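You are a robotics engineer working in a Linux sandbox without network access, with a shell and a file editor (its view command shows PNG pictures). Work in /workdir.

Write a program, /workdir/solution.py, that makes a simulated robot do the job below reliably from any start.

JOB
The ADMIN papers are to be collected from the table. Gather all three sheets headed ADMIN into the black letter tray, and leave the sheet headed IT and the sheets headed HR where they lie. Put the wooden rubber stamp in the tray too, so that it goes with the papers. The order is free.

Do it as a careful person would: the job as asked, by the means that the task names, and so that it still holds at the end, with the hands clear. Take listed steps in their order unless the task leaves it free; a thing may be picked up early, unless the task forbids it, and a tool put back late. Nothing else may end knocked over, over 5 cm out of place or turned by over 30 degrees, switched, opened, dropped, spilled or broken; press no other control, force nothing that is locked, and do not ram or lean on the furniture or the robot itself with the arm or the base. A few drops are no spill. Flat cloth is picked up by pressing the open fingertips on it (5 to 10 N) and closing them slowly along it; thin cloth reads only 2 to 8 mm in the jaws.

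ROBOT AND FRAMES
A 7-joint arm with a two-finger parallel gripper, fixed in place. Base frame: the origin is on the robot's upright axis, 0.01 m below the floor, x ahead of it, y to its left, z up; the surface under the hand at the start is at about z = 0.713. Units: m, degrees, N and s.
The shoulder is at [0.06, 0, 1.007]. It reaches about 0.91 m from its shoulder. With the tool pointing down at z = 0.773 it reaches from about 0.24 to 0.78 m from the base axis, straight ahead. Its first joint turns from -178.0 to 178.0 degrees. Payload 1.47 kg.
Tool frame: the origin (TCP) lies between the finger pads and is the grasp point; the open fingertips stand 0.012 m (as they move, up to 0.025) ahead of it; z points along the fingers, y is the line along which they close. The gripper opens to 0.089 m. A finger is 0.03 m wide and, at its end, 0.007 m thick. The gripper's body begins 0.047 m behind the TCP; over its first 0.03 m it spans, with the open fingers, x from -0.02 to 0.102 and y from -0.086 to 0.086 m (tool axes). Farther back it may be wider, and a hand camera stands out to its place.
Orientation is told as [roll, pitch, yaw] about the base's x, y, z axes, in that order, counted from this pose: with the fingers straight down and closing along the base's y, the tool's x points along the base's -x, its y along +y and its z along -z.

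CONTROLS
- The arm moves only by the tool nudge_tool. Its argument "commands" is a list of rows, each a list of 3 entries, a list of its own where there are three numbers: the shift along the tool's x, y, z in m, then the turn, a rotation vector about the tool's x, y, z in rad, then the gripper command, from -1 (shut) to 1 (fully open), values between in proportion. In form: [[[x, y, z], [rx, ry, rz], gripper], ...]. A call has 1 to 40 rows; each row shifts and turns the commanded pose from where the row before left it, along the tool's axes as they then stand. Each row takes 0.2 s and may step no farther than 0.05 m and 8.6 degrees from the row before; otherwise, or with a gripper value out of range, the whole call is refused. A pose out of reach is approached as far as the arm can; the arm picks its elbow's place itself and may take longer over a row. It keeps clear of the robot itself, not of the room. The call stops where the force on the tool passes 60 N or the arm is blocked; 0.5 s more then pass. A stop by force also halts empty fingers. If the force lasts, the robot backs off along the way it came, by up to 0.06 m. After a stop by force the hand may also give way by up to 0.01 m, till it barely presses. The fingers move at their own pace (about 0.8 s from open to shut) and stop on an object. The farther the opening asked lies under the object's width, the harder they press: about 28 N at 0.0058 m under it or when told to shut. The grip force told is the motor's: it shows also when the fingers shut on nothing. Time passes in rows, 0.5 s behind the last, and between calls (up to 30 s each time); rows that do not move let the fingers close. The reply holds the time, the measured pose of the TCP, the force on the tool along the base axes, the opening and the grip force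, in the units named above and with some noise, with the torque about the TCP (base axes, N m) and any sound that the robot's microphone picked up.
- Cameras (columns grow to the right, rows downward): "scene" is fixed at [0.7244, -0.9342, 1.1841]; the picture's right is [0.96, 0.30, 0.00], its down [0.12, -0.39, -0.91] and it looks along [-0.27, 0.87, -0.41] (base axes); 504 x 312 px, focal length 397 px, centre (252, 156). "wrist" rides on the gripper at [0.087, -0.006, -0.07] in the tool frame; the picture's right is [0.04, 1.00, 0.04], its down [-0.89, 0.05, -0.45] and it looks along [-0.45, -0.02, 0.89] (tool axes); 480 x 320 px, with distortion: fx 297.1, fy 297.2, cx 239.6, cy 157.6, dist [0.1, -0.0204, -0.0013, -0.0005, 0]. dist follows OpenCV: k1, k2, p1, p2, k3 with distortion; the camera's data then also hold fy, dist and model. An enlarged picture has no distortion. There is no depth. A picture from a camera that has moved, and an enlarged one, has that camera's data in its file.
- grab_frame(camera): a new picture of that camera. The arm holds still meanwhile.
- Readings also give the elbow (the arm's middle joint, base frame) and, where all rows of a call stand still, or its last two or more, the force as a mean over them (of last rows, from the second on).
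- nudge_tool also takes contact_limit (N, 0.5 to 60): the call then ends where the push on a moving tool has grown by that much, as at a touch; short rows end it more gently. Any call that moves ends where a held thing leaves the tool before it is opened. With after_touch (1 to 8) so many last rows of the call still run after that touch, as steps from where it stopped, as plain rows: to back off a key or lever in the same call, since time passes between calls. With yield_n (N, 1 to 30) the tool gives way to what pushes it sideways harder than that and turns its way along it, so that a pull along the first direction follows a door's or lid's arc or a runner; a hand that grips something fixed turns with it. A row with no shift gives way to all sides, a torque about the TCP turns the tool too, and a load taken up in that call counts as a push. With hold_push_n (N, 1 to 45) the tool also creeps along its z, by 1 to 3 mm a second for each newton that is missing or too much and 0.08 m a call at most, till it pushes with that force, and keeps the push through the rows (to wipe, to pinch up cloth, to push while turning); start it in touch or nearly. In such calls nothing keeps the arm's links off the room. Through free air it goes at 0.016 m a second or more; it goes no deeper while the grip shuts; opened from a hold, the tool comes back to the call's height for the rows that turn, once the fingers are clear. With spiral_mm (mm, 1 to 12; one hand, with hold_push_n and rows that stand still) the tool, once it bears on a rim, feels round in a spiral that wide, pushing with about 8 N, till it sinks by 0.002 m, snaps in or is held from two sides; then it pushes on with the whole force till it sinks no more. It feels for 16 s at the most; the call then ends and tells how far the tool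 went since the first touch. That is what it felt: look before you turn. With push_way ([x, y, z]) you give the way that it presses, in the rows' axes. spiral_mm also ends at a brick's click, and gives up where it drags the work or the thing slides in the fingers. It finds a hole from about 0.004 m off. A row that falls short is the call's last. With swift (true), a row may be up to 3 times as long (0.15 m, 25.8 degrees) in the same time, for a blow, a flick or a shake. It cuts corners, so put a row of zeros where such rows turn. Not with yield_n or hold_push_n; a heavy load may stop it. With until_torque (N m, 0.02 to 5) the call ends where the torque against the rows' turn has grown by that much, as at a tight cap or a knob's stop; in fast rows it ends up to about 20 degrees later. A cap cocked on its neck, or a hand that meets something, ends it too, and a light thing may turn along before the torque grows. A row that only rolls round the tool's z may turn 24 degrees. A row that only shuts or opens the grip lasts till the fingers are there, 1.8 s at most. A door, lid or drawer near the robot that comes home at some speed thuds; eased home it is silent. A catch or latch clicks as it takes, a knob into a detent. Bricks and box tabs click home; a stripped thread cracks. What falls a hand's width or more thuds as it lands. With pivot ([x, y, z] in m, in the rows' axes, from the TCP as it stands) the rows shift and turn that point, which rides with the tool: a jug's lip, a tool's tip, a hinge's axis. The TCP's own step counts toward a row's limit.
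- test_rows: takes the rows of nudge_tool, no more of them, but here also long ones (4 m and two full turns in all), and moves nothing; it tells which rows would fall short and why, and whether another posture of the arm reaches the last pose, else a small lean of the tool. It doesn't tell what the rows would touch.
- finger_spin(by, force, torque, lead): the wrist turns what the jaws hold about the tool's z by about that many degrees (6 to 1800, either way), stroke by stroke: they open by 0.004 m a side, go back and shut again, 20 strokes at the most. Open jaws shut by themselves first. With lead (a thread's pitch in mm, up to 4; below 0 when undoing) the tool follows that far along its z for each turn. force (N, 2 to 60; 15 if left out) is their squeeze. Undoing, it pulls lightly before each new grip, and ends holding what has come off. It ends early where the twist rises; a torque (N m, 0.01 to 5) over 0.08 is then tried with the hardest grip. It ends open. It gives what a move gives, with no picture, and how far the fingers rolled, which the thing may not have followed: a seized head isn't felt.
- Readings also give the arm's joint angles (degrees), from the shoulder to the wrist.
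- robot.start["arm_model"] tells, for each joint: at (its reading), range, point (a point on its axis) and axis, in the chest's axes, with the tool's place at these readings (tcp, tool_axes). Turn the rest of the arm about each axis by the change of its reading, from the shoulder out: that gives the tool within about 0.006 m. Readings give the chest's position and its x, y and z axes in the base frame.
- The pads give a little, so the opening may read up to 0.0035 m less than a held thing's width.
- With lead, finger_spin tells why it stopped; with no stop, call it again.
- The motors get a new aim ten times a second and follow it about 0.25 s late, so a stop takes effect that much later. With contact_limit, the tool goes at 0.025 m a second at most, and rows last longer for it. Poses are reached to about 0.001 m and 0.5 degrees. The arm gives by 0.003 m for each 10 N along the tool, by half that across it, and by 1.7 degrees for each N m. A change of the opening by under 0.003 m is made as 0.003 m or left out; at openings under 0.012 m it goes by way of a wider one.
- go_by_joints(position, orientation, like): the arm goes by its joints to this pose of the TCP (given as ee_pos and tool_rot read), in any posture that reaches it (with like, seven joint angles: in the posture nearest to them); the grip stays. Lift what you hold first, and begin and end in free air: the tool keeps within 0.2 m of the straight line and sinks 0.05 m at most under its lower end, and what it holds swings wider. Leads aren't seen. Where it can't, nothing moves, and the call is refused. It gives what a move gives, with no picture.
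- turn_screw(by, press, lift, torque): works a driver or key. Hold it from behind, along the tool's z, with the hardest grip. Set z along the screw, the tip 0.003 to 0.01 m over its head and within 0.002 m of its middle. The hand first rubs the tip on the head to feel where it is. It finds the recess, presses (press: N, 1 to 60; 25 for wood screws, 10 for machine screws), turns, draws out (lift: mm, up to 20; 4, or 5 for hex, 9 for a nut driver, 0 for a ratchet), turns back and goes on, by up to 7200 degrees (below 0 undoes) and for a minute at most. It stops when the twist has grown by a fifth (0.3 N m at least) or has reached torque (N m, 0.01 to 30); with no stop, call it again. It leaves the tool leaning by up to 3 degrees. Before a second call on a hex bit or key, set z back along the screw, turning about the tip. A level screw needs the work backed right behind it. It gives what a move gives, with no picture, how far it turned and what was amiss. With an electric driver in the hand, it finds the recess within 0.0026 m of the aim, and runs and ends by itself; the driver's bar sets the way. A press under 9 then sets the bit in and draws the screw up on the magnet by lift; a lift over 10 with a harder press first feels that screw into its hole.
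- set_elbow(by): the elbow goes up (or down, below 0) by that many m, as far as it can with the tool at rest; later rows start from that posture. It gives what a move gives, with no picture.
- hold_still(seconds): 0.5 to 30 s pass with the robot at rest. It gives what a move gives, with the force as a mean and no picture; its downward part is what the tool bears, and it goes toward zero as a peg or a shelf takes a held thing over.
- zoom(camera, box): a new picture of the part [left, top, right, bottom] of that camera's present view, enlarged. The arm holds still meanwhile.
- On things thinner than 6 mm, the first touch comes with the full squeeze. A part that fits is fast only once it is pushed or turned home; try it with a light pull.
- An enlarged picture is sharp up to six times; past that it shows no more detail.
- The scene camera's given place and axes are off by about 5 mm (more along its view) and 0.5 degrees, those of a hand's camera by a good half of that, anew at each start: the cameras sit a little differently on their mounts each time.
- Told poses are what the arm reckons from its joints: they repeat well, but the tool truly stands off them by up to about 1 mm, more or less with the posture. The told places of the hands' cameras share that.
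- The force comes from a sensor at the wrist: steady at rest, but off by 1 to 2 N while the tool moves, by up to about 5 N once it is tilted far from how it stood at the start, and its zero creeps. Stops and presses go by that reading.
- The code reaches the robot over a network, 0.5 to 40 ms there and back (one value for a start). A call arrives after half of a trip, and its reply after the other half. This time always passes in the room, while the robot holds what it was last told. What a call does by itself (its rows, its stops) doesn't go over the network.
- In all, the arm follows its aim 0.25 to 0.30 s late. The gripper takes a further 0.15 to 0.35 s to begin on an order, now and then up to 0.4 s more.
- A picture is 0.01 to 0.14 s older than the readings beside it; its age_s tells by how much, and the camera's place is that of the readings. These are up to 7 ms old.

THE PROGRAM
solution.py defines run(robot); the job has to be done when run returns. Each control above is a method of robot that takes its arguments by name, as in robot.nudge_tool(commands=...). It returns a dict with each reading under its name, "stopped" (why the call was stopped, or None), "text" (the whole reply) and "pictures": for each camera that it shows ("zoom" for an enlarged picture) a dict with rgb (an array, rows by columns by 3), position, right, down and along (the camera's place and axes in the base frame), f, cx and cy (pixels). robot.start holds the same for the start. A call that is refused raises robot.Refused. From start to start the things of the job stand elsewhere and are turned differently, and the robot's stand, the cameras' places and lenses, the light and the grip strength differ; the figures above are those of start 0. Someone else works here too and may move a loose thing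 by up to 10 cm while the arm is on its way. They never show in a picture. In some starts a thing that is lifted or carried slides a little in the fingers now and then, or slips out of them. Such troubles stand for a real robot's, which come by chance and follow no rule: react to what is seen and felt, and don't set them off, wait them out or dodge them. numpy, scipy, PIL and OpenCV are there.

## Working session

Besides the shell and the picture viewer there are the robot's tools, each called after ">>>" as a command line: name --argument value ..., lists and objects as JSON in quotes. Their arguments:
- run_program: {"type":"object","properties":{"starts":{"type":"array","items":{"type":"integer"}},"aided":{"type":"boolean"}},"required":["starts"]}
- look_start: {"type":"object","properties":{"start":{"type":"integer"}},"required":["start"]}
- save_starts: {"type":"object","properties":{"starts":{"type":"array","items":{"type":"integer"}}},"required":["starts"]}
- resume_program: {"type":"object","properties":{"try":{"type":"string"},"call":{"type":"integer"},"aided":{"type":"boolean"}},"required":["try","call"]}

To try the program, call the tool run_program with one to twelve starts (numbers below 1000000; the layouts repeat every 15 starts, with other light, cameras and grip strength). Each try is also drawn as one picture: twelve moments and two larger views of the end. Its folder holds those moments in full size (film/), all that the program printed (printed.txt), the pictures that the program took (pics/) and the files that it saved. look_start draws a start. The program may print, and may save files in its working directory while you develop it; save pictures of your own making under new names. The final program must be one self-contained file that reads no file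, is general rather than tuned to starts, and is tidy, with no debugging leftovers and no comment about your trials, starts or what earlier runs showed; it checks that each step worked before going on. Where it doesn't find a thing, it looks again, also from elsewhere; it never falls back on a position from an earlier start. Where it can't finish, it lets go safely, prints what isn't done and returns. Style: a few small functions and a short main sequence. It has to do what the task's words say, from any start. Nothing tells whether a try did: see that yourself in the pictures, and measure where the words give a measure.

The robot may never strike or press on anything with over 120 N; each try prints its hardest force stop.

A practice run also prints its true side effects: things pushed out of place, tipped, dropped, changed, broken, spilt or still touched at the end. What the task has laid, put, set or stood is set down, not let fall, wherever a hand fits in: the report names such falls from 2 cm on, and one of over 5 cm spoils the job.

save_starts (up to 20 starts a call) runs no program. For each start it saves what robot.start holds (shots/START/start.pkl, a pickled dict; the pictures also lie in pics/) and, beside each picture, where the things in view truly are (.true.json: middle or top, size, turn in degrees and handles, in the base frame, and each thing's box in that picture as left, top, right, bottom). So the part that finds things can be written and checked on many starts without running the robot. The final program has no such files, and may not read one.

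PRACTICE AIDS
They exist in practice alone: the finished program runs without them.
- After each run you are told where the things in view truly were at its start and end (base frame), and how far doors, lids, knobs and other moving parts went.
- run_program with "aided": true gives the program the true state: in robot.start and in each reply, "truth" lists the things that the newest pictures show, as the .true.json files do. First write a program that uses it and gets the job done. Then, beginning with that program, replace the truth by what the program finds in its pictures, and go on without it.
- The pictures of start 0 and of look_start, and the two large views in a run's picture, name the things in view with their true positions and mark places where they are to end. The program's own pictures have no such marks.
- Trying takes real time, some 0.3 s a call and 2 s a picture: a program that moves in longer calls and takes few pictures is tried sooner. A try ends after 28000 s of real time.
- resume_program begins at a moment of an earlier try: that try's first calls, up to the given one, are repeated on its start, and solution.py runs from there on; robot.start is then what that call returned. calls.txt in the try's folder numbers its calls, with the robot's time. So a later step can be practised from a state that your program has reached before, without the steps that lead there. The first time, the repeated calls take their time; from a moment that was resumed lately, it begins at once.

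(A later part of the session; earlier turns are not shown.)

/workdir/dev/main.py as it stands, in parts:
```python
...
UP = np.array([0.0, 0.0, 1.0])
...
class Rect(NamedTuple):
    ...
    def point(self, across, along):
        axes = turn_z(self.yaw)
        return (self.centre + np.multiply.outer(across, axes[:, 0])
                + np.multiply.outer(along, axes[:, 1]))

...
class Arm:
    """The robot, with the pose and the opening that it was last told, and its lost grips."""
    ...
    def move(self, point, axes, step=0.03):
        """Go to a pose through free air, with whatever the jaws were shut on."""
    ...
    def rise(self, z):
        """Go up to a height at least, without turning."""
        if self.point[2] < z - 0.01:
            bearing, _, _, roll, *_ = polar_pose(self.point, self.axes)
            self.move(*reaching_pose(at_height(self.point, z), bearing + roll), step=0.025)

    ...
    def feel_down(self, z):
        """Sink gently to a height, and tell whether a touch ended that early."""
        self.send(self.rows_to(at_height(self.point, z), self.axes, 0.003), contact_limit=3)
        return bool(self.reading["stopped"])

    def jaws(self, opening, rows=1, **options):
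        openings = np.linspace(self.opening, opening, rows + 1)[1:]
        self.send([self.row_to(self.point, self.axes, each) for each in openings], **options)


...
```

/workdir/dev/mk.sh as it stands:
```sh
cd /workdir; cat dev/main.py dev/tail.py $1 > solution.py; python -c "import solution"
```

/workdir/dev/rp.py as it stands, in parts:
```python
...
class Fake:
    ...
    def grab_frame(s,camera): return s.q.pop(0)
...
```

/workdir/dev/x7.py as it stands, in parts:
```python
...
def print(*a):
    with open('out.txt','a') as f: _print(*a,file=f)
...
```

>>> run_program --starts '[9000,9001,9002,9003,9004,9005,9006,9007,9008,9009,9010,9011]' --aided true

```text
start 9000: the program ran to its end; ended at 101 s after 62 calls; force stops 0; side effects: none; picture: runs/031_start9000/film.png
truly, at the start (base frame, m): document middle [0.459, 0.059, 0.713], its own corners [[0.419, -0.106, 0.713], [0.602, -0.033, 0.713], [0.498, 0.225, 0.715], [0.316, 0.152, 0.714]], 100% lying open; tray top [0.516, -0.28, 0.716], turned 90.0 degrees; document middle [0.544, 0.078, 0.714], its own corners [[0.505, -0.087, 0.714], [0.687, -0.013, 0.713], [0.582, 0.244, 0.714], [0.4, 0.17, 0.714]], 100% lying open; document middle [0.627, 0.098, 0.713], its own corners [[0.577, -0.065, 0.713], [0.763, -0.004, 0.718], [0.677, 0.26, 0.715], [0.49, 0.199, 0.713]], 100% lying open; rubber stamp middle [0.317, -0.114, 0.749], turned 107.0 degrees; letter tray middle [0.516, -0.28, 0.744], turned 90.0 degrees
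truly, at the end (base frame, m): document middle [0.488, -0.275, 0.723], its own corners [[0.36, -0.174, 0.717], [0.356, -0.371, 0.721], [0.618, -0.377, 0.725], [0.621, -0.181, 0.718]], 98% lying open; tray top [0.516, -0.28, 0.716], turned 90.0 degrees; document middle [0.487, -0.275, 0.718], its own corners [[0.355, -0.177, 0.717], [0.355, -0.373, 0.717], [0.62, -0.374, 0.717], [0.619, -0.177, 0.717]], 100% lying open; document middle [0.512, -0.277, 0.732], its own corners [[0.391, -0.169, 0.733], [0.376, -0.365, 0.72], [0.637, -0.383, 0.727], [0.644, -0.187, 0.717]], 97% lying open; rubber stamp middle [0.317, -0.114, 0.749], turned 107.0 degrees; letter tray middle [0.516, -0.28, 0.744], turned 90.0 degrees; punch lever middle [0.582, -0.576, 0.774], turned to -0.0 degrees (shut 0.0, open 30.0); punch pins middle [0.559, -0.597, 0.752], slid to -0.0 (shut 0.0, open 0.008); hole punch middle [0.576, -0.582, 0.735], turned -48.0 degrees
truly, parts that move: punch lever turns from 0 (shut) to 30 (open) degrees: -0 at the start, -0 to -0 on the way, -0 at the end; punch pins slides from 0 (shut) to 8 (open) mm: -0 at the start, -0 to -0 on the way, -0 at the end; black clip jaw turns from 0 (shut) to 30 (open) degrees: -0 at the start, -0 to -0 on the way, -0 at the end

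start 9001: the program crashed; ended at 112 s after 60 calls; force stops 0; side effects: none; picture: runs/031_start9001/film.png
truly, at the start (base frame, m): document middle [0.447, -0.022, 0.772], its own corners [[0.401, -0.203, 0.772], [0.602, -0.125, 0.772], [0.492, 0.159, 0.775], [0.291, 0.081, 0.773]], 100% lying open; tray top [0.56, -0.484, 0.776], turned -173.0 degrees; document middle [0.54, -0.002, 0.773], its own corners [[0.495, -0.183, 0.773], [0.696, -0.105, 0.772], [0.585, 0.179, 0.773], [0.384, 0.101, 0.773]], 100% lying open; document middle [0.631, 0.018, 0.772], its own corners [[0.574, -0.16, 0.772], [0.78, -0.094, 0.778], [0.688, 0.196, 0.775], [0.483, 0.131, 0.772]], 100% lying open; rubber stamp middle [0.352, -0.31, 0.812], turned 94.0 degrees
truly, at the end (base frame, m): document middle [0.567, -0.54, 0.812], its own corners [[0.463, -0.686, 0.845], [0.676, -0.671, 0.871], [0.668, -0.39, 0.79], [0.454, -0.405, 0.776]], 96% lying open; tray top [0.56, -0.484, 0.776], turned -173.0 degrees; document middle [0.562, -0.56, 0.796], its own corners [[0.454, -0.673, 0.815], [0.63, -0.663, 0.852], [0.676, -0.44, 0.795], [0.461, -0.431, 0.779]], 76% lying open; document middle [0.564, -0.535, 0.815], its own corners [[0.466, -0.683, 0.844], [0.678, -0.662, 0.871], [0.66, -0.384, 0.788], [0.446, -0.405, 0.776]], 96% lying open; rubber stamp middle [0.352, -0.31, 0.812], turned 94.0 degrees; letter tray middle [0.56, -0.484, 0.807], turned -173.0 degrees; punch lever middle [0.552, -0.769, 0.839], turned to -0.0 degrees (shut 0.0, open 30.0); punch pins middle [0.518, -0.765, 0.815], slid to -0.0 (shut 0.0, open 0.008); clear key middle [0.68, -0.716, 0.788], slid to -0.0 (shut 0.0, open 0.002); one key middle [0.707, -0.717, 0.788], slid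 to -0.0 (shut 0.0, open 0.002); zero key middle [0.679, -0.744, 0.788], slid to -0.0 (shut 0.0, open 0.002); hole punch middle [0.542, -0.768, 0.796], turned -96.0 degrees; four key middle [0.733, -0.719, 0.788], slid to -0.0 (shut 0.0, open 0.002); two key middle [0.705, -0.745, 0.788], slid to -0.0 (shut 0.0, open 0.002); equals key middle [0.677, -0.771, 0.788], slid to -0.0 (shut 0.0, open 0.002); five key middle [0.732, -0.747, 0.788], slid to -0.0 (shut 0.0, open 0.002)
truly, parts that move: punch lever turns from 0 (shut) to 30 (open) degrees: -0 at the start, -0 to -0 on the way, -0 at the end; black clip jaw turns from 0 (shut) to 30 (open) degrees: -0 at the start, -0 to -0 on the way, -0 at the end; silver clip jaw turns from 0 (shut) to 30 (open) degrees: -0 at the start, -0 to -0 on the way, -0 at the end; punch pins slides from 0 (shut) to 8 (open) mm: -0 at the start, -0 to -0 on the way, -0 at the end; clear key slides from 0 (shut) to 2 (open) mm: -0 at the start, -0 to -0 on the way, -0 at the end; zero key slides from 0 (shut) to 2 (open) mm: -0 at the start, -0 to -0 on the way, -0 at the end; equals key slides from 0 (shut) to 2 (open) mm: -0 at the start, -0 to -0 on the way, -0 at the end; one key slides from 0 (shut) to 2 (open) mm: -0 at the start, -0 to -0 on the way, -0 at the end
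Traceback (most recent call last):
  File "solution.py", line 878, in run
    try: _run(_Proxy(robot))
         ~~~~^^^^^^^^^^^^^^^
  File "solution.py", line 909, in _run
    t=_docs(robot.grab_frame(camera='scene'))[k]; pile=np.array(t['own_corners'])+AIM*turn_z(tray.yaw)[:,1]
      ~~~~~~~~~~~~~~~~~~~~~~~~~~~~~~~~~~~~~~~^^^
IndexError: list index out of range

start 9002: the program ran to its end; ended at 104 s after 62 calls; force stops 0; side effects: none; picture: runs/031_start9002/film.png
truly, at the start (base frame, m): document middle [0.489, 0.005, 0.796], its own corners [[0.436, -0.18, 0.796], [0.645, -0.107, 0.796], [0.543, 0.189, 0.798], [0.334, 0.117, 0.797]], 100% lying open; tray top [0.607, -0.41, 0.8], turned -94.0 degrees; document middle [0.586, 0.022, 0.797], its own corners [[0.533, -0.163, 0.797], [0.742, -0.09, 0.796], [0.639, 0.206, 0.797], [0.43, 0.133, 0.797]], 100% lying open; document middle [0.681, 0.039, 0.796], its own corners [[0.615, -0.141, 0.796], [0.829, -0.083, 0.802], [0.746, 0.219, 0.799], [0.533, 0.161, 0.796]], 100% lying open; rubber stamp middle [0.311, -0.528, 0.837], turned -175.0 degrees; letter tray middle [0.607, -0.41, 0.828], turned -94.0 degrees
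truly, at the end (base frame, m): document middle [0.613, -0.408, 0.805], its own corners [[0.473, -0.284, 0.801], [0.455, -0.505, 0.803], [0.753, -0.53, 0.807], [0.771, -0.31, 0.802]], 99% lying open; tray top [0.607, -0.41, 0.8], turned -94.0 degrees; document middle [0.612, -0.41, 0.803], its own corners [[0.475, -0.282, 0.801], [0.45, -0.502, 0.8], [0.75, -0.537, 0.801], [0.773, -0.316, 0.8]], 100% lying open; document middle [0.615, -0.409, 0.808], its own corners [[0.473, -0.287, 0.802], [0.46, -0.508, 0.806], [0.754, -0.531, 0.808], [0.771, -0.311, 0.802]], 100% lying open; rubber stamp middle [0.311, -0.528, 0.837], turned -175.0 degrees; letter tray middle [0.607, -0.41, 0.828], turned -94.0 degrees; punch pins middle [0.528, -0.734, 0.84], slid to -0.0 (shut 0.0, open 0.009); punch lever middle [0.552, -0.761, 0.865], turned to -0.0 degrees (shut 0.0, open 30.0); marker cap middle [0.932, -0.365, 0.803], turned 5.0 degrees; marker middle [0.928, -0.315, 0.803], turned 5.0 degrees
truly, parts that move: punch pins slides from 0 (shut) to 9 (open) mm: -0 at the start, -0 to -0 on the way, -0 at the end; punch lever turns from 0 (shut) to 30 (open) degrees: -0 at the start, -0 to -0 on the way, -0 at the end; black clip jaw turns from 0 (shut) to 30 (open) degrees: -0 at the start, -0 to -0 on the way, -0 at the end; silver clip jaw turns from 0 (shut) to 30 (open) degrees: -0 at the start, -0 to -0 on the way, -0 at the end

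start 9003: the program ran to its end; ended at 100 s after 61 calls; force stops 0; side effects: none; picture: runs/031_start9003/film.png
truly, at the start (base frame, m): document middle [0.436, 0.039, 0.704], its own corners [[0.409, -0.128, 0.704], [0.584, -0.042, 0.704], [0.463, 0.206, 0.706], [0.288, 0.121, 0.704]], 100% lying open; tray top [0.674, -0.284, 0.707], turned -175.0 degrees; document middle [0.519, 0.064, 0.705], its own corners [[0.492, -0.103, 0.705], [0.667, -0.016, 0.704], [0.545, 0.231, 0.704], [0.37, 0.144, 0.705]], 100% lying open; document middle [0.6, 0.089, 0.704], its own corners [[0.562, -0.075, 0.703], [0.742, -0.001, 0.709], [0.638, 0.254, 0.706], [0.457, 0.18, 0.704]], 100% lying open; rubber stamp middle [0.416, -0.34, 0.74], turned -128.0 degrees; lid middle [0.332, -0.505, 0.905], turned -109.0 degrees; water bottle middle [0.332, -0.505, 0.805], turned -109.0 degrees
truly, at the end (base frame, m): document middle [0.674, -0.289, 0.71], its own corners [[0.583, -0.425, 0.708], [0.777, -0.416, 0.711], [0.766, -0.154, 0.713], [0.571, -0.163, 0.709]], 100% lying open; tray top [0.674, -0.284, 0.707], turned -175.0 degrees; document middle [0.675, -0.289, 0.709], its own corners [[0.584, -0.426, 0.708], [0.779, -0.416, 0.708], [0.766, -0.153, 0.708], [0.571, -0.163, 0.708]], 100% lying open; document middle [0.676, -0.29, 0.713], its own corners [[0.591, -0.427, 0.708], [0.785, -0.41, 0.715], [0.762, -0.152, 0.712], [0.568, -0.169, 0.71]], 100% lying open; rubber stamp middle [0.416, -0.34, 0.74], turned -128.0 degrees; letter tray middle [0.674, -0.284, 0.736], turned -175.0 degrees; marker cap middle [0.864, -0.237, 0.71], turned 12.0 degrees; marker middle [0.855, -0.193, 0.71], turned 12.0 degrees; black clip jaw middle [0.908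, -0.311, 0.715], turned to -0.0 degrees (shut 0.0, open 30.0); clear key middle [0.713, -0.531, 0.718], slid to -0.0 (shut 0.0, open 0.002); one key middle [0.737, -0.527, 0.718], slid to -0.0 (shut 0.0, open 0.002); four key middle [0.761, -0.522, 0.718], slid to -0.0 (shut 0.0, open 0.002); seven key middle [0.784, -0.518, 0.718], slid to -0.0 (shut 0.0, open 0.002); punch lever middle [0.592, -0.583, 0.764], turned to -0.0 degrees (shut 0.0, open 30.0); zero key middle [0.718, -0.556, 0.718], slid to -0.0 (shut 0.0, open 0.002); two key middle [0.741, -0.551, 0.718], slid to -0.0 (shut 0.0, open 0.002)
truly, parts that move: black clip jaw turns from 0 (shut) to 30 (open) degrees: -0 at the start, -0 to -0 on the way, -0 at the end; one key slides from 0 (shut) to 2 (open) mm: -0 at the start, -0 to -0 on the way, -0 at the end; four key slides from 0 (shut) to 2 (open) mm: -0 at the start, -0 to -0 on the way, -0 at the end; seven key slides from 0 (shut) to 2 (open) mm: -0 at the start, -0 to -0 on the way, -0 at the end; punch lever turns from 0 (shut) to 30 (open) degrees: -0 at the start, -0 to -0 on the way, -0 at the end; two key slides from 0 (shut) to 2 (open) mm: -0 at the start, -0 to -0 on the way, -0 at the end; five key slides from 0 (shut) to 2 (open) mm: -0 at the start, -0 to -0 on the way, -0 at the end; clear key slides from 0 (shut) to 2 (open) mm: -0 at the start, -0 to -0 on the way, -0 at the end

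start 9004: the program crashed; ended at 104 s after 61 calls; force stops 0; side effects: none; picture: runs/031_start9004/film.png
truly, at the start (base frame, m): document middle [0.479, 0.008, 0.779], its own corners [[0.45, -0.181, 0.778], [0.647, -0.082, 0.779], [0.507, 0.196, 0.781], [0.31, 0.098, 0.779]], 100% lying open; tray top [0.721, -0.322, 0.782], turned -85.0 degrees; document middle [0.572, 0.037, 0.779], its own corners [[0.544, -0.152, 0.78], [0.741, -0.052, 0.779], [0.6, 0.226, 0.779], [0.403, 0.126, 0.779]], 100% lying open; document middle [0.663, 0.067, 0.779], its own corners [[0.623, -0.12, 0.778], [0.825, -0.033, 0.784], [0.704, 0.253, 0.781], [0.501, 0.167, 0.779]], 100% lying open; rubber stamp middle [0.471, -0.414, 0.819], turned 141.0 degrees
truly, at the end (base frame, m): document middle [0.741, -0.327, 0.792], its own corners [[0.578, -0.235, 0.783], [0.608, -0.453, 0.785], [0.893, -0.425, 0.803], [0.882, -0.207, 0.785]], 97% lying open; tray top [0.721, -0.322, 0.782], turned -85.0 degrees; document middle [0.74, -0.325, 0.786], its own corners [[0.589, -0.216, 0.784], [0.593, -0.437, 0.783], [0.89, -0.434, 0.783], [0.887, -0.214, 0.783]], 100% lying open; document middle [0.732, -0.322, 0.798], its own corners [[0.579, -0.221, 0.784], [0.595, -0.441, 0.788], [0.886, -0.422, 0.802], [0.87, -0.204, 0.785]], 99% lying open; rubber stamp middle [0.471, -0.414, 0.819], turned 141.0 degrees; letter tray middle [0.721, -0.322, 0.812], turned -85.0 degrees; black clip jaw middle [0.966, -0.379, 0.792], turned to -0.0 degrees (shut 0.0, open 30.0); marker cap middle [0.964, -0.298, 0.785], turned 12.0 degrees; marker middle [0.954, -0.249, 0.786], turned 13.0 degrees; letter clip middle [0.968, -0.386, 0.786], turned -164.0 degrees; marker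 cap middle [0.996, -0.301, 0.785], turned 8.0 degrees; marker middle [0.989, -0.251, 0.786], turned 9.0 degrees; lid middle [0.325, -0.403, 1.005], turned -2.0 degrees; marker cap middle [1.022, -0.287, 0.786], turned 1.0 degrees; silver clip jaw middle [0.969, -0.505, 0.792], turned to -0.0 degrees (shut 0.0, open 30.0); clear key middle [0.834, -0.616, 0.795], slid to -0.0 (shut 0.0, open 0.002)
truly, parts that move: black clip jaw turns from 0 (shut) to 30 (open) degrees: -0 at the start, -0 to -0 on the way, -0 at the end; clear key slides from 0 (shut) to 2 (open) mm: -0 at the start, -0 to -0 on the way, -0 at the end; silver clip jaw turns from 0 (shut) to 30 (open) degrees: -0 at the start, -0 to -0 on the way, -0 at the end; punch lever turns from 0 (shut) to 30 (open) degrees: -0 at the start, -0 to -0 on the way, -0 at the end
Traceback (most recent call last):
  File "solution.py", line 878, in run
    try: _run(_Proxy(robot))
         ~~~~^^^^^^^^^^^^^^^
  File "solution.py", line 909, in _run
    t=_docs(robot.grab_frame(camera='scene'))[k]; pile=np.array(t['own_corners'])+AIM*turn_z(tray.yaw)[:,1]
      ~~~~~~~~~~~~~~~~~~~~~~~~~~~~~~~~~~~~~~~^^^
IndexError: list index out of range

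start 9005: the program ran to its end; ended at 119 s after 63 calls; force stops 0; side effects: none; picture: runs/031_start9005/film.png
truly, at the start (base frame, m): document middle [0.476, 0.012, 0.71], its own corners [[0.439, -0.154, 0.71], [0.621, -0.079, 0.71], [0.514, 0.179, 0.712], [0.332, 0.104, 0.711]], 100% lying open; tray top [0.608, -0.42, 0.714], turned 85.0 degrees; document middle [0.561, 0.033, 0.711], its own corners [[0.524, -0.134, 0.711], [0.706, -0.058, 0.71], [0.598, 0.2, 0.711], [0.416, 0.123, 0.711]], 100% lying open; document middle [0.645, 0.053, 0.71], its own corners [[0.596, -0.111, 0.71], [0.783, -0.047, 0.715], [0.693, 0.217, 0.713], [0.506, 0.154, 0.71]], 100% lying open; rubber stamp middle [0.388, -0.236, 0.746], turned 115.0 degrees
truly, at the end (base frame, m): document middle [0.602, -0.419, 0.721], its own corners [[0.48, -0.308, 0.72], [0.461, -0.505, 0.717], [0.729, -0.527, 0.73], [0.74, -0.332, 0.715]], 100% lying open; tray top [0.608, -0.42, 0.714], turned 85.0 degrees; document middle [0.6, -0.42, 0.717], its own corners [[0.478, -0.307, 0.72], [0.457, -0.503, 0.714], [0.723, -0.533, 0.714], [0.742, -0.336, 0.714]], 100% lying open; document middle [0.602, -0.419, 0.725], its own corners [[0.478, -0.31, 0.72], [0.466, -0.507, 0.72], [0.725, -0.528, 0.73], [0.739, -0.333, 0.715]], 97% lying open; rubber stamp middle [0.388, -0.236, 0.746], turned 115.0 degrees; letter tray middle [0.608, -0.42, 0.742], turned 85.0 degrees; punch lever middle [0.571, -0.661, 0.771], turned to -0.0 degrees (shut 0.0, open 30.0); clear key middle [0.726, -0.612, 0.724], slid to -0.0 (shut 0.0, open 0.002); one key middle [0.75, -0.614, 0.724], slid to -0.0 (shut 0.0, open 0.002); hole punch middle [0.565, -0.654, 0.732], turned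 -142.0 degrees; zero key middle [0.723, -0.637, 0.724], slid to -0.0 (shut 0.0, open 0.002); silver clip jaw middle [0.857, -0.451, 0.722], turned to -0.0 degrees (shut 0.0, open 30.0); four key middle [0.774, -0.616, 0.724], slid to -0.0 (shut 0.0, open 0.002); two key middle [0.748, -0.639, 0.724], slid to -0.0 (shut 0.0, open 0.002); letter clip middle [0.86, -0.445, 0.717], turned -28.0 degrees; equals key middle [0.721, -0.662, 0.724], slid to -0.0 (shut 0.0, open 0.002)
truly, parts that move: punch lever turns from 0 (shut) to 30 (open) degrees: -0 at the start, -0 to -0 on the way, -0 at the end; clear key slides from 0 (shut) to 2 (open) mm: -0 at the start, -0 to -0 on the way, -0 at the end; one key slides from 0 (shut) to 2 (open) mm: -0 at the start, -0 to -0 on the way, -0 at the end; zero key slides from 0 (shut) to 2 (open) mm: -0 at the start, -0 to -0 on the way, -0 at the end; silver clip jaw turns from 0 (shut) to 30 (open) degrees: -0 at the start, -0 to -0 on the way, -0 at the end; four key slides from 0 (shut) to 2 (open) mm: -0 at the start, -0 to -0 on the way, -0 at the end; two key slides from 0 (shut) to 2 (open) mm: -0 at the start, -0 to -0 on the way, -0 at the end; equals key slides from 0 (shut) to 2 (open) mm: -0 at the start, -0 to -0 on the way, -0 at the end

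start 9006: the program ran to its end; ended at 99 s after 62 calls; force stops 0; side effects: none; picture: runs/031_start9006/film.png
truly, at the start (base frame, m): document middle [0.504, 0.129, 0.772], its own corners [[0.47, -0.056, 0.771], [0.667, 0.035, 0.772], [0.539, 0.314, 0.774], [0.341, 0.223, 0.772]], 100% lying open; tray top [0.711, -0.268, 0.775], turned -5.0 degrees; document middle [0.597, 0.155, 0.772], its own corners [[0.564, -0.03, 0.773], [0.76, 0.062, 0.772], [0.631, 0.34, 0.772], [0.434, 0.248, 0.772]], 100% lying open; document middle [0.688, 0.181, 0.772], its own corners [[0.642, -0.001, 0.771], [0.844, 0.077, 0.777], [0.734, 0.364, 0.774], [0.531, 0.286, 0.771]], 100% lying open; rubber stamp middle [0.328, -0.255, 0.811], turned -6.0 degrees
truly, at the end (base frame, m): document middle [0.715, -0.262, 0.782], its own corners [[0.598, -0.402, 0.776], [0.815, -0.412, 0.779], [0.836, -0.128, 0.783], [0.62, -0.106, 0.777]], 100% lying open; tray top [0.711, -0.268, 0.775], turned -5.0 degrees; document middle [0.714, -0.26, 0.779], its own corners [[0.602, -0.403, 0.775], [0.819, -0.407, 0.775], [0.827, -0.118, 0.778], [0.61, -0.112, 0.775]], 99% lying open; document middle [0.714, -0.261, 0.784], its own corners [[0.596, -0.398, 0.776], [0.812, -0.411, 0.782], [0.835, -0.128, 0.783], [0.619, -0.108, 0.777]], 98% lying open; rubber stamp middle [0.328, -0.255, 0.811], turned -6.0 degrees; letter tray middle [0.711, -0.268, 0.804], turned -5.0 degrees; marker cap middle [0.974, -0.188, 0.778], turned 10.0 degrees; lid middle [0.338, -0.415, 0.993], turned -26.0 degrees; one key middle [0.786, -0.545, 0.787], slid to -0.0 (shut 0.0, open 0.002); clear key middle [0.76, -0.552, 0.787], slid to -0.0 (shut 0.0, open 0.002); marker middle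 [0.965, -0.139, 0.779], turned 11.0 degrees; four key middle [0.812, -0.538, 0.787], slid to -0.0 (shut 0.0, open 0.002); punch lever middle [0.657, -0.598, 0.839], turned to -0.0 degrees (shut 0.0, open 30.0); seven key middle [0.838, -0.532, 0.787], slid to -0.0 (shut 0.0, open 0.002); marker cap middle [1.004, -0.192, 0.778], turned 7.0 degrees; black clip jaw middle [1.021, -0.268, 0.784], turned to -0.0 degrees (shut 0.0, open 30.0)
truly, parts that move: punch lever turns from 0 (shut) to 30 (open) degrees: -0 at the start, -0 to -0 on the way, -0 at the end; black clip jaw turns from 0 (shut) to 30 (open) degrees: -0 at the start, -0 to -0 on the way, -0 at the end; clear key slides from 0 (shut) to 2 (open) mm: -0 at the start, -0 to -0 on the way, -0 at the end; one key slides from 0 (shut) to 2 (open) mm: -0 at the start, -0 to -0 on the way, -0 at the end; punch pins slides from 0 (shut) to 8 (open) mm: -0 at the start, -0 to -0 on the way, -0 at the end; zero key slides from 0 (shut) to 2 (open) mm: -0 at the start, -0 to -0 on the way, -0 at the end; two key slides from 0 (shut) to 2 (open) mm: -0 at the start, -0 to -0 on the way, -0 at the end; four key slides from 0 (shut) to 2 (open) mm: -0 at the start, -0 to -0 on the way, -0 at the end

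start 9007: the program ran to its end; ended at 113 s after 61 calls; force stops 0; side effects: none; picture: runs/031_start9007/film.png
truly, at the start (base frame, m): document middle [0.492, 0.099, 0.772], its own corners [[0.461, -0.086, 0.772], [0.656, 0.008, 0.772], [0.522, 0.284, 0.774], [0.328, 0.19, 0.772]], 100% lying open; tray top [0.741, -0.372, 0.775], turned 104.0 degrees; document middle [0.583, 0.126, 0.773], its own corners [[0.553, -0.058, 0.773], [0.748, 0.037, 0.772], [0.613, 0.311, 0.772], [0.419, 0.216, 0.772]], 100% lying open; document middle [0.673, 0.154, 0.772], its own corners [[0.631, -0.028, 0.772], [0.831, 0.053, 0.777], [0.716, 0.337, 0.774], [0.516, 0.255, 0.772]], 100% lying open; rubber stamp middle [0.4, -0.2, 0.812], turned 149.0 degrees
truly, at the end (base frame, m): document middle [0.735, -0.371, 0.784], its own corners [[0.569, -0.3, 0.776], [0.62, -0.51, 0.778], [0.903, -0.44, 0.783], [0.847, -0.231, 0.778]], 98% lying open; tray top [0.741, -0.372, 0.775], turned 104.0 degrees; document middle [0.75, -0.366, 0.778], its own corners [[0.582, -0.292, 0.776], [0.629, -0.503, 0.776], [0.919, -0.44, 0.778], [0.87, -0.229, 0.776]], 100% lying open; document middle [0.738, -0.374, 0.788], its own corners [[0.574, -0.303, 0.776], [0.627, -0.512, 0.781], [0.902, -0.447, 0.784], [0.851, -0.237, 0.777]], 97% lying open; rubber stamp middle [0.4, -0.2, 0.812], turned 149.0 degrees; letter tray middle [0.741, -0.372, 0.804], turned 104.0 degrees; clear key middle [0.758, -0.56, 0.787], slid to -0.0 (shut 0.0, open 0.002); one key middle [0.785, -0.56, 0.787], slid to -0.0 (shut 0.0, open 0.002); four key middle [0.812, -0.561, 0.787], slid to -0.0 (shut 0.0, open 0.002); seven key middle [0.839, -0.561, 0.787], slid to -0.0 (shut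 0.0, open 0.002); two key middle [0.784, -0.588, 0.787], slid to -0.0 (shut 0.0, open 0.002); punch lever middle [0.655, -0.639, 0.839], turned to -0.0 degrees (shut 0.0, open 30.0); five key middle [0.811, -0.588, 0.787], slid to -0.0 (shut 0.0, open 0.002); eight key middle [0.838, -0.589, 0.787], slid to -0.0 (shut 0.0, open 0.002); three key middle [0.784, -0.616, 0.787], slid to -0.0 (shut 0.0, open 0.002); six key middle [0.811, -0.616, 0.787], slid to -0.0 (shut 0.0, open 0.002)
truly, parts that move: one key slides from 0 (shut) to 2 (open) mm: -0 at the start, -0 to -0 on the way, -0 at the end; four key slides from 0 (shut) to 2 (open) mm: -0 at the start, -0 to -0 on the way, -0 at the end; punch lever turns from 0 (shut) to 30 (open) degrees: -0 at the start, -0 to -0 on the way, -0 at the end; seven key slides from 0 (shut) to 2 (open) mm: -0 at the start, -0 to -0 on the way, -0 at the end; two key slides from 0 (shut) to 2 (open) mm: -0 at the start, -0 to -0 on the way, -0 at the end; five key slides from 0 (shut) to 2 (open) mm: -0 at the start, -0 to -0 on the way, -0 at the end; eight key slides from 0 (shut) to 2 (open) mm: -0 at the start, -0 to -0 on the way, -0 at the end; three key slides from 0 (shut) to 2 (open) mm: -0 at the start, -0 to -0 on the way, -0 at the end

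start 9008: the program ran to its end; ended at 100 s after 62 calls; force stops 0; side effects: none; picture: runs/031_start9008/film.png
truly, at the start (base frame, m): document middle [0.463, 0.016, 0.73], its own corners [[0.433, -0.158, 0.73], [0.617, -0.07, 0.731], [0.492, 0.19, 0.732], [0.308, 0.102, 0.731]], 100% lying open; tray top [0.692, -0.299, 0.734], turned -173.0 degrees; document middle [0.549, 0.042, 0.731], its own corners [[0.52, -0.133, 0.732], [0.703, -0.044, 0.731], [0.578, 0.216, 0.731], [0.395, 0.127, 0.731]], 100% lying open; document middle [0.634, 0.067, 0.73], its own corners [[0.593, -0.104, 0.73], [0.782, -0.028, 0.736], [0.674, 0.239, 0.733], [0.485, 0.163, 0.73]], 100% lying open; rubber stamp middle [0.408, -0.289, 0.768], turned -131.0 degrees
truly, at the end (base frame, m): document middle [0.693, -0.308, 0.738], its own corners [[0.602, -0.452, 0.739], [0.805, -0.438, 0.738], [0.783, -0.162, 0.739], [0.58, -0.182, 0.735]], 97% lying open; tray top [0.692, -0.299, 0.734], turned -173.0 degrees; document middle [0.696, -0.31, 0.735], its own corners [[0.621, -0.465, 0.736], [0.821, -0.427, 0.734], [0.771, -0.156, 0.734], [0.571, -0.193, 0.734]], 100% lying open; document middle [0.692, -0.305, 0.74], its own corners [[0.603, -0.449, 0.739], [0.805, -0.43, 0.74], [0.781, -0.161, 0.739], [0.579, -0.179, 0.736]], 96% lying open; rubber stamp middle [0.408, -0.289, 0.768], turned -131.0 degrees; letter tray middle [0.692, -0.299, 0.762], turned -173.0 degrees; black clip jaw middle [0.904, -0.362, 0.742], turned to -0.0 degrees (shut 0.0, open 30.0); marker cap middle [0.906, -0.275, 0.737], turned 11.0 degrees; marker middle [0.897, -0.229, 0.737], turned 12.0 degrees; letter clip middle [0.91, -0.365, 0.738], turned -116.0 degrees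; marker cap middle [0.935, -0.278, 0.737], turned 7.0 degrees; marker middle [0.93, -0.232, 0.737], turned 8.0 degrees; marker cap middle [0.958, -0.266, 0.737], turned 0.0 degrees; clear key middle [0.789, -0.575, 0.745], slid to -0.0 (shut 0.0, open 0.002); marker middle [0.959, -0.22, 0.737], turned 1.0 degrees; lid middle [0.317, -0.462, 0.934], turned -144.0 degrees
truly, parts that move: black clip jaw turns from 0 (shut) to 30 (open) degrees: -0 at the start, -0 to -0 on the way, -0 at the end; clear key slides from 0 (shut) to 2 (open) mm: -0 at the start, -0 to -0 on the way, -0 at the end; one key slides from 0 (shut) to 2 (open) mm: -0 at the start, -0 to -0 on the way, -0 at the end

start 9009: the program ran to its end; ended at 107 s after 62 calls; force stops 0; side effects: none; picture: runs/031_start9009/film.png
truly, at the start (base frame, m): document middle [0.334, 0.375, 0.774], its own corners [[0.427, 0.213, 0.774], [0.518, 0.409, 0.775], [0.241, 0.537, 0.777], [0.151, 0.341, 0.775]], 100% lying open; tray top [0.681, 0.112, 0.778], turned 53.0 degrees; document middle [0.387, 0.454, 0.775], its own corners [[0.481, 0.293, 0.776], [0.571, 0.489, 0.775], [0.294, 0.616, 0.775], [0.204, 0.42, 0.775]], 100% lying open; document middle [0.439, 0.532, 0.774], its own corners [[0.522, 0.365, 0.774], [0.624, 0.554, 0.78], [0.356, 0.7, 0.777], [0.254, 0.51, 0.774]], 100% lying open; rubber stamp middle [0.507, -0.104, 0.814], turned 139.0 degrees; letter tray middle [0.681, 0.112, 0.807], turned 53.0 degrees
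truly, at the end (base frame, m): document middle [0.675, 0.111, 0.782], its own corners [[0.726, -0.063, 0.779], [0.858, 0.108, 0.782], [0.618, 0.284, 0.784], [0.495, 0.108, 0.78]], 100% lying open; tray top [0.681, 0.112, 0.778], turned 53.0 degrees; document middle [0.681, 0.113, 0.779], its own corners [[0.732, -0.064, 0.778], [0.864, 0.106, 0.778], [0.632, 0.289, 0.778], [0.498, 0.12, 0.778]], 100% lying open; document middle [0.674, 0.119, 0.787], its own corners [[0.721, -0.054, 0.779], [0.852, 0.118, 0.783], [0.63, 0.291, 0.785], [0.496, 0.122, 0.78]], 98% lying open; rubber stamp middle [0.507, -0.104, 0.814], turned 139.0 degrees; letter tray middle [0.681, 0.112, 0.807], turned 53.0 degrees; punch lever middle [0.895, -0.057, 0.841], turned to -0.0 degrees (shut 0.0, open 30.0); punch pins middle [0.881, -0.088, 0.817], slid to -0.0 (shut 0.0, open 0.008); hole punch middle [0.891, -0.065, 0.798], turned -24.0 degrees; lid middle [0.789, -0.268, 0.977], turned -132.0 degrees; glue stick middle [0.881, -0.17, 0.824], turned 123.0 degrees; four key middle [1.003, 0.056, 0.79], slid to -0.0 (shut 0.0, open 0.002)
truly, parts that move: punch lever turns from 0 (shut) to 30 (open) degrees: -0 at the start, -0 to -0 on the way, -0 at the end; punch pins slides from 0 (shut) to 8 (open) mm: -0 at the start, -0 to -0 on the way, -0 at the end; four key slides from 0 (shut) to 2 (open) mm: -0 at the start, -0 to -0 on the way, -0 at the end; seven key slides from 0 (shut) to 2 (open) mm: -0 at the start, -0 to -0 on the way, -0 at the end; eight key slides from 0 (shut) to 2 (open) mm: -0 at the start, -0 to -0 on the way, -0 at the end; nine key slides from 0 (shut) to 2 (open) mm: -0 at the start, -0 to -0 on the way, -0 at the end

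start 9010: the program ran to its end; ended at 100 s after 61 calls; force stops 0; side effects: none; picture: runs/031_start9010/film.png
truly, at the start (base frame, m): document middle [0.367, -0.297, 0.813], its own corners [[0.208, -0.411, 0.813], [0.422, -0.485, 0.813], [0.526, -0.183, 0.815], [0.312, -0.109, 0.813]], 100% lying open; tray top [0.205, -0.737, 0.817], turned 131.0 degrees; document middle [0.456, -0.344, 0.814], its own corners [[0.297, -0.459, 0.814], [0.511, -0.531, 0.813], [0.614, -0.229, 0.813], [0.4, -0.156, 0.813]], 100% lying open; document middle [0.542, -0.389, 0.813], its own corners [[0.377, -0.493, 0.813], [0.585, -0.58, 0.819], [0.708, -0.286, 0.816], [0.5, -0.198, 0.813]], 100% lying open; rubber stamp middle [0.08, -0.508, 0.854], turned 69.0 degrees
truly, at the end (base frame, m): document middle [0.195, -0.749, 0.82], its own corners [[0.005, -0.772, 0.818], [0.16, -0.936, 0.822], [0.384, -0.727, 0.822], [0.23, -0.562, 0.819]], 100% lying open; tray top [0.205, -0.737, 0.817], turned 131.0 degrees; document middle [0.196, -0.751, 0.819], its own corners [[0.007, -0.776, 0.817], [0.164, -0.938, 0.817], [0.386, -0.728, 0.817], [0.231, -0.563, 0.817]], 100% lying open; document middle [0.202, -0.744, 0.826], its own corners [[0.014, -0.754, 0.818], [0.16, -0.926, 0.824], [0.389, -0.735, 0.824], [0.245, -0.561, 0.819]], 99% lying open; rubber stamp middle [0.08, -0.508, 0.854], turned 69.0 degrees; letter tray middle [0.205, -0.737, 0.85], turned 131.0 degrees; punch lever middle [-0.061, -0.938, 0.883], turned to -0.0 degrees (shut 0.0, open 30.0); clear key middle [0.116, -1.013, 0.829], slid to -0.0 (shut 0.0, open 0.002); punch pins middle [-0.069, -0.903, 0.857], slid to -0.0 (shut 0.0, open 0.009); black clip jaw middle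 [0.418, -0.931, 0.826], turned to -0.0 degrees (shut 0.0, open 30.0); one key middle [0.138, -1.03, 0.829], slid to -0.0 (shut 0.0, open 0.002); letter clip middle [0.418, -0.938, 0.821], turned 180.0 degrees; four key middle [0.16, -1.047, 0.829], slid to -0.0 (shut 0.0, open 0.002); zero key middle [0.098, -1.036, 0.829], slid to -0.0 (shut 0.0, open 0.002); two key middle [0.12, -1.053, 0.829], slid to -0.0 (shut 0.0, open 0.002); seven key middle [0.182, -1.065, 0.829], slid to -0.0 (shut 0.0, open 0.002)
truly, parts that move: punch lever turns from 0 (shut) to 30 (open) degrees: -0 at the start, -0 to -0 on the way, -0 at the end; black clip jaw turns from 0 (shut) to 30 (open) degrees: -0 at the start, -0 to -0 on the way, -0 at the end; clear key slides from 0 (shut) to 2 (open) mm: -0 at the start, -0 to -0 on the way, -0 at the end; one key slides from 0 (shut) to 2 (open) mm: -0 at the start, -0 to -0 on the way, -0 at the end; four key slides from 0 (shut) to 2 (open) mm: -0 at the start, -0 to -0 on the way, -0 at the end; zero key slides from 0 (shut) to 2 (open) mm: -0 at the start, -0 to -0 on the way, -0 at the end; punch pins slides from 0 (shut) to 9 (open) mm: -0 at the start, -0 to -0 on the way, -0 at the end; two key slides from 0 (shut) to 2 (open) mm: -0 at the start, -0 to -0 on the way, -0 at the end

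start 9011: the program ran to its end; ended at 103 s after 62 calls; force stops 0; side effects: none; picture: runs/031_start9011/film.png
truly, at the start (base frame, m): document middle [0.509, -0.014, 0.687], its own corners [[0.451, -0.172, 0.687], [0.639, -0.122, 0.687], [0.567, 0.144, 0.689], [0.379, 0.093, 0.688]], 100% lying open; tray top [0.529, -0.362, 0.69], turned 150.0 degrees; document middle [0.594, -0.005, 0.688], its own corners [[0.537, -0.164, 0.688], [0.725, -0.112, 0.687], [0.652, 0.153, 0.687], [0.464, 0.102, 0.688]], 100% lying open; document middle [0.679, 0.004, 0.687], its own corners [[0.61, -0.15, 0.687], [0.801, -0.111, 0.692], [0.747, 0.158, 0.69], [0.556, 0.12, 0.687]], 100% lying open; rubber stamp middle [0.326, -0.372, 0.723], turned -68.0 degrees; letter tray middle [0.529, -0.362, 0.715], turned 150.0 degrees; punch lever middle [0.513, -0.648, 0.747], turned to -0.0 degrees (shut 0.0, open 30.0); hole punch middle [0.505, -0.644, 0.708], turned -114.0 degrees
truly, at the end (base frame, m): document middle [0.527, -0.362, 0.694], its own corners [[0.375, -0.424, 0.691], [0.542, -0.523, 0.694], [0.678, -0.299, 0.697], [0.511, -0.2, 0.692]], 100% lying open; tray top [0.529, -0.362, 0.69], turned 150.0 degrees; document middle [0.527, -0.361, 0.692], its own corners [[0.375, -0.422, 0.691], [0.542, -0.523, 0.69], [0.679, -0.3, 0.691], [0.512, -0.199, 0.69]], 100% lying open; document middle [0.527, -0.366, 0.697], its own corners [[0.377, -0.427, 0.691], [0.545, -0.525, 0.697], [0.677, -0.306, 0.697], [0.51, -0.206, 0.692]], 99% lying open; rubber stamp middle [0.326, -0.372, 0.723], turned -68.0 degrees; letter tray middle [0.529, -0.362, 0.715], turned 150.0 degrees; lid middle [0.6, -0.708, 0.869], turned -96.0 degrees; punch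 lever middle [0.513, -0.648, 0.747], turned to -0.0 degrees (shut 0.0, open 30.0); punch pins middle [0.484, -0.635, 0.725], slid to -0.0 (shut 0.0, open 0.008); hole punch middle [0.505, -0.644, 0.708], turned -114.0 degrees; water bottle middle [0.6, -0.708, 0.779], turned -96.0 degrees; clear key middle [0.739, -0.608, 0.701], slid to -0.0 (shut 0.0, open 0.002); zero key middle [0.721, -0.626, 0.701], slid to -0.0 (shut 0.0, open 0.002); silver clip jaw middle [0.805, -0.535, 0.699], turned to -0.0 degrees (shut 0.0, open 30.0); equals key middle [0.703, -0.643, 0.701], slid to -0.0 (shut 0.0, open 0.002); letter clip middle [0.81, -0.529, 0.694], turned -39.0 degrees
truly, parts that move: punch lever turns from 0 (shut) to 30 (open) degrees: -0 at the start, -0 to -0 on the way, -0 at the end; clear key slides from 0 (shut) to 2 (open) mm: -0 at the start, -0 to -0 on the way, -0 at the end; zero key slides from 0 (shut) to 2 (open) mm: -0 at the start, -0 to -0 on the way, -0 at the end; silver clip jaw turns from 0 (shut) to 30 (open) degrees: -0 at the start, -0 to -0 on the way, -0 at the end; equals key slides from 0 (shut) to 2 (open) mm: -0 at the start, -0 to -0 on the way, -0 at the end; plus key slides from 0 (shut) to 2 (open) mm: -0 at the start, -0 to -0 on the way, -0 at the end; punch pins slides from 0 (shut) to 8 (open) mm: -0 at the start, -0 to -0 on the way, -0 at the end; black clip jaw turns from 0 (shut) to 30 (open) degrees: -0 at the start, -0 to -0 on the way, -0 at the end
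```

```bash
cd /workdir && for d in runs/031_*; do sed "s/^\([^ ]*\) /\1 ${d##*start} /" $d/out.txt; done | sort -s -k1,1
```

```text
0.195 9000 1 L278 in 17 17 legs  76  92 zmin  92 o 1.7 ( +2  +5  -2° top21 100%)
0.195 9000 0 L278 in 18 18 legs  93 100 zmin -80 o 1.7 ( +1  +4  -3° top34  98%)
0.195 9000 2 L278 in 16 18 legs  38 118 zmin  16 o 1.7 ( +4  +4  -4° top43  97%)
0.195 9000 END ( +5 +29  -0° top19 100%) ( +4 +27  -1° top33  98%) ( +4  +4  -4° top43  97%)
0.195 9002 1 L313 in 19 19 legs 122 122 zmin  53 o 1.6 ( -0  +5  -2° top23 100%)
0.195 9002 0 L314 in 20 20 legs 125 124 zmin -75 o 1.6 ( -4  +6  -1° top31  99%)
0.195 9002 2 L313 in 19 21 legs 119 126 zmin  46 o 1.6 ( -1  +7  -1° top38 100%)
0.195 9002 END ( -1  +5  -3° top23 100%) ( -3  +6  -1° top31  99%) ( -1  +7  -1° top38 100%)
0.195 9004 1 L312 in 19 20 legs 120 116 zmin  59 o 1.6 ( +0  +6  -2° top27 100%)
0.195 9004 0 L311 in 19 20 legs  83  86 zmin 112 o 1.6 (+12  +7  -1° top65  94%)
0.195 9006 1 L307 in 18 20 legs  47  50 zmin 147 o 1.6 ( +8  -5  -2° top58  95%)
0.195 9006 0 L307 in 19 18 legs  86  76 zmin 123 o 1.6 ( +5  +2  -1° top54  97%)
0.195 9006 2 L307 in 18 20 legs  19  69 zmin 133 o 1.6 ( +4  +7  +0° top47  98%)
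0.195 9006 END ( +3  +8  +3° top38  99%) ( +6  +7  +1° top41 100%) ( +4  +7  +0° top47  98%)
0.195 9008 1 L288 in 17 20 legs  60  66 zmin 130 o 1.4 ( -1  +4  -2° top21  98%)
0.195 9008 0 L287 in 17 19 legs  38  57 zmin 137 o 1.4 ( +1  +6  -3° top24  98%)
0.195 9008 2 L287 in 17 18 legs  36  48 zmin 141 o 1.4 ( +1  +6  -2° top29  96%)
0.195 9008 END ( -3 +12  +3° top16 100%) ( +1  +9  -2° top24  97%) ( +1  +6  -2° top29  96%)
0.195 9010 1 L320 in 19 21 legs  78  86 zmin 126 o 1.6 ( -1  +4  +1° top25 100%)
0.195 9010 0 L319 in 19 20 legs 112 123 zmin  62 o 1.6 ( -1  +5  +0° top29 100%)
0.195 9010 2 L319 in 19 21 legs  18  68 zmin 142 o 1.6 ( -3  +7  -1° top42  99%)
0.195 9010 END ( -6 +15  +2° top21 100%) ( -3 +16  +2° top24 100%) ( -3  +7  -1° top42  99%)
0.215 9001 1 L305 in 17 21 legs  18  58 zmin 142 o 1.4 ( +7 +21 -10° top62  76%)
0.215 9001 0 L305 in 43 21 legs 128 112 zmin -18 o 1.4 ( +7 +35  -1° top85  95%)
0.215 9003 1 L275 in 16 18 legs  54  60 zmin 126 o 1.7 ( -1  +5  -2° top23 100%)
0.215 9003 0 L276 in 17 17 legs  84  83 zmin 104 o 1.7 ( -0  +5  -2° top23 100%)
0.215 9003 2 L276 in 17 17 legs  50  55 zmin 126 o 1.7 ( -2  +6  +0° top29 100%)
0.215 9003 END ( -1  +6  -2° top19 100%) ( +0  +6  -2° top21 100%) ( -2  +6  +0° top29 100%)
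0.215 9005 1 L279 in 17 18 legs 108 114 zmin  45 o 1.6 ( +1  +5  -1° top24  99%)
0.215 9005 0 L279 in 18 18 legs 115 122 zmin -19 o 1.6 ( +1  +5  +0° top30  99%)
0.215 9005 2 L278 in 18 17 legs 120 104 zmin   9 o 1.6 ( -0  +6  +0° top37  97%)
0.215 9005 END ( -0  +8  -1° top19 100%) ( +2  +6  +0° top28 100%) ( -0  +6  +0° top37  97%)
0.215 9007 1 L305 in 19 18 legs 126 130 zmin  10 o 1.5 ( -1  +3  +1° top23 100%)
0.215 9007 0 L306 in 38 19 legs 122 106 zmin -66 o 1.5 ( +2  +5  -1° top47  98%)
0.215 9007 2 L305 in 19 19 legs 119 120 zmin  57 o 1.5 ( -2  +3  -1° top45  97%)
0.215 9007 END ( +4 -10  -2° top23 100%) ( +3  +6  -0° top41  98%) ( -2  +3  -1° top45  97%)
0.215 9009 1 L305 in 18 20 legs  90 111 zmin  79 o 1.7 ( +2  +6  -2° top20 100%)
0.215 9009 0 L304 in 24 19 legs  99 110 zmin  25 o 1.7 ( -5  +9  -1° top30 100%)
0.215 9009 2 L305 in 17 21 legs  57  67 zmin 136 o 1.7 ( +2  +9  -1° top44  98%)
0.215 9009 END ( +1  +0  -1° top15 100%) ( -6  +4  +1° top26 100%) ( +2  +9  -1° top44  98%)
0.215 9011 1 L275 in 17 18 legs  97 100 zmin  79 o 1.6 ( -0  +4  -1° top19 100%)
0.215 9011 0 L275 in 18 16 legs 110 115 zmin  40 o 1.6 ( +0  +5  -1° top24  99%)
0.215 9011 2 L275 in 18 17 legs 102  85 zmin  74 o 1.6 ( -0  +4  -1° top32  99%)
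0.215 9011 END ( +2  +0  -2° top17 100%) ( +2  +1  -1° top23 100%) ( -0  +4  -1° top32  99%)
```

```bash
cd /workdir && sed -n 5,9p runs/031_start9001/calls.txt | tr '\n' ';'; cat > dev/x11.py <<'E'
def _docs(r): return [t for t in r['truth'] if t['name']=='document']
def _run(robot):
    arm=Arm(robot); arm.opening=0
    r=robot.grab_frame(camera='scene'); z=arm.point[2]-0.025
    k=int(np.argmin([np.linalg.norm(t['centre']-arm.point) for t in _docs(r)]))
    def show(tag):
        h=_docs(robot.grab_frame(camera='scene'))[k]; c=np.int32(np.round((np.array(h['own_corners'])-arm.point)@arm.axes*1000))
        print(tag,'o %.4f apex %.0f y %s z %s'%(arm.reading['opening'],1000*(arm.point[2]-h['top_z']),c[:,1],c[:,2]))
    p0,a0=arm.point.copy(),arm.axes.copy(); show('pinched')
    if MODE=='lift':
        arm.move(p0+AMOUNT*UP,a0,step=0.025); show('lifted'); arm.move(p0+0.012*UP,a0,step=0.015); arm.feel_down(z); arm.jaws(0,3,hold_push_n=6)
    if MODE=='rock':
        n=AMOUNT//5
        arm.reading=robot.nudge_tool(commands=[[[0,0,0],[s*0.0873,0,0],-1] for s in [1]*n+[-1]*2*n+[1]*n],pivot=[0,0,0.025],hold_push_n=6)
    show('treated'); arm.rise(z+0.25); show('up')
MODE,AMOUNT='rock',25
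E
sh dev/mk.sh dev/x11.py
```

```text
5 10.3 s nudge_tool;6 15.3 s nudge_tool;7 15.3 s grab_frame;8 18.1 s nudge_tool;9 18.1 s grab_frame;
```

>>> resume_program --try "022_start9010" --call 94 --aided true

```text
start 9010: the program ran to its end; ended at 180 s after 6 calls; force stops 0; side effects: admin is still touched; picture: runs/032_start9010/film.png
truly, at the start (base frame, m): document middle [0.367, -0.297, 0.813], its own corners [[0.208, -0.411, 0.813], [0.422, -0.485, 0.813], [0.526, -0.183, 0.815], [0.312, -0.109, 0.813]], 100% lying open; tray top [0.205, -0.737, 0.817], turned 131.0 degrees; document middle [0.456, -0.344, 0.814], its own corners [[0.297, -0.459, 0.814], [0.511, -0.531, 0.813], [0.614, -0.229, 0.813], [0.4, -0.156, 0.813]], 100% lying open; document middle [0.542, -0.389, 0.813], its own corners [[0.377, -0.493, 0.813], [0.585, -0.58, 0.819], [0.708, -0.286, 0.816], [0.5, -0.198, 0.813]], 100% lying open; rubber stamp middle [0.08, -0.508, 0.854], turned 69.0 degrees
truly, at the end (base frame, m): document middle [0.198, -0.739, 0.827], its own corners [[0.009, -0.753, 0.817], [0.158, -0.924, 0.82], [0.387, -0.721, 0.828], [0.235, -0.555, 0.819]], 99% lying open; tray top [0.205, -0.737, 0.817], turned 131.0 degrees; document middle [0.208, -0.727, 0.819], its own corners [[0.016, -0.738, 0.817], [0.16, -0.913, 0.817], [0.399, -0.715, 0.817], [0.254, -0.543, 0.817]], 100% lying open; document middle [0.544, -0.387, 0.972], its own corners [[0.434, -0.357, 0.896], [0.629, -0.468, 0.899], [0.662, -0.398, 0.901], [0.454, -0.311, 0.9]], 21% lying open; rubber stamp middle [0.08, -0.508, 0.854], turned 69.0 degrees; document middle [0.844, -0.548, 0.813], its own corners [[0.649, -0.542, 0.814], [0.773, -0.731, 0.815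], [1.04, -0.554, 0.813], [0.915, -0.366, 0.819]], 100% lying open
pinched o 0.0020 apex 5 y [ 140  139 -140 -139] z [25 20 21 25]
treated o 0.0020 apex 5 y [ 141  141 -138 -139] z [25 20 22 25]
up o 0.0020 apex 8 y [ 12  40 -38 -39] z [167 164 162 162]
```

>>> resume_program --try "022_start9008" --call 64 --aided true

```text
start 9008: the program ran to its end; ended at 116 s after 6 calls; force stops 0; side effects: admin is still touched; picture: runs/033_start9008/film.png
truly, at the start (base frame, m): document middle [0.463, 0.016, 0.73], its own corners [[0.433, -0.158, 0.73], [0.617, -0.07, 0.731], [0.492, 0.19, 0.732], [0.308, 0.102, 0.731]], 100% lying open; tray top [0.692, -0.299, 0.734], turned -173.0 degrees; document middle [0.549, 0.042, 0.731], its own corners [[0.52, -0.133, 0.732], [0.703, -0.044, 0.731], [0.578, 0.216, 0.731], [0.395, 0.127, 0.731]], 100% lying open; document middle [0.634, 0.067, 0.73], its own corners [[0.593, -0.104, 0.73], [0.782, -0.028, 0.736], [0.674, 0.239, 0.733], [0.485, 0.163, 0.73]], 100% lying open; rubber stamp middle [0.408, -0.289, 0.768], turned -131.0 degrees
truly, at the end (base frame, m): document middle [0.463, 0.014, 0.899], its own corners [[0.385, -0.063, 0.837], [0.571, 0.017, 0.835], [0.539, 0.092, 0.835], [0.356, 0.007, 0.834]], 27% lying open; tray top [0.692, -0.299, 0.734], turned -173.0 degrees; document middle [0.692, -0.304, 0.737], its own corners [[0.601, -0.449, 0.736], [0.804, -0.432, 0.734], [0.783, -0.159, 0.734], [0.58, -0.176, 0.734]], 98% lying open; document middle [0.633, 0.066, 0.731], its own corners [[0.591, -0.106, 0.73], [0.78, -0.031, 0.736], [0.675, 0.237, 0.733], [0.486, 0.162, 0.73]], 100% lying open; rubber stamp middle [0.408, -0.289, 0.768], turned -131.0 degrees
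pinched o 0.0014 apex 6 y [ 126  126 -125 -126] z [26 20 18 24]
treated o 0.0014 apex 6 y [ 125  126 -126 -127] z [26 20 18 24]
up o 0.0014 apex 7 y [ 39  45 -37 -37] z [143 145 145 146]
```

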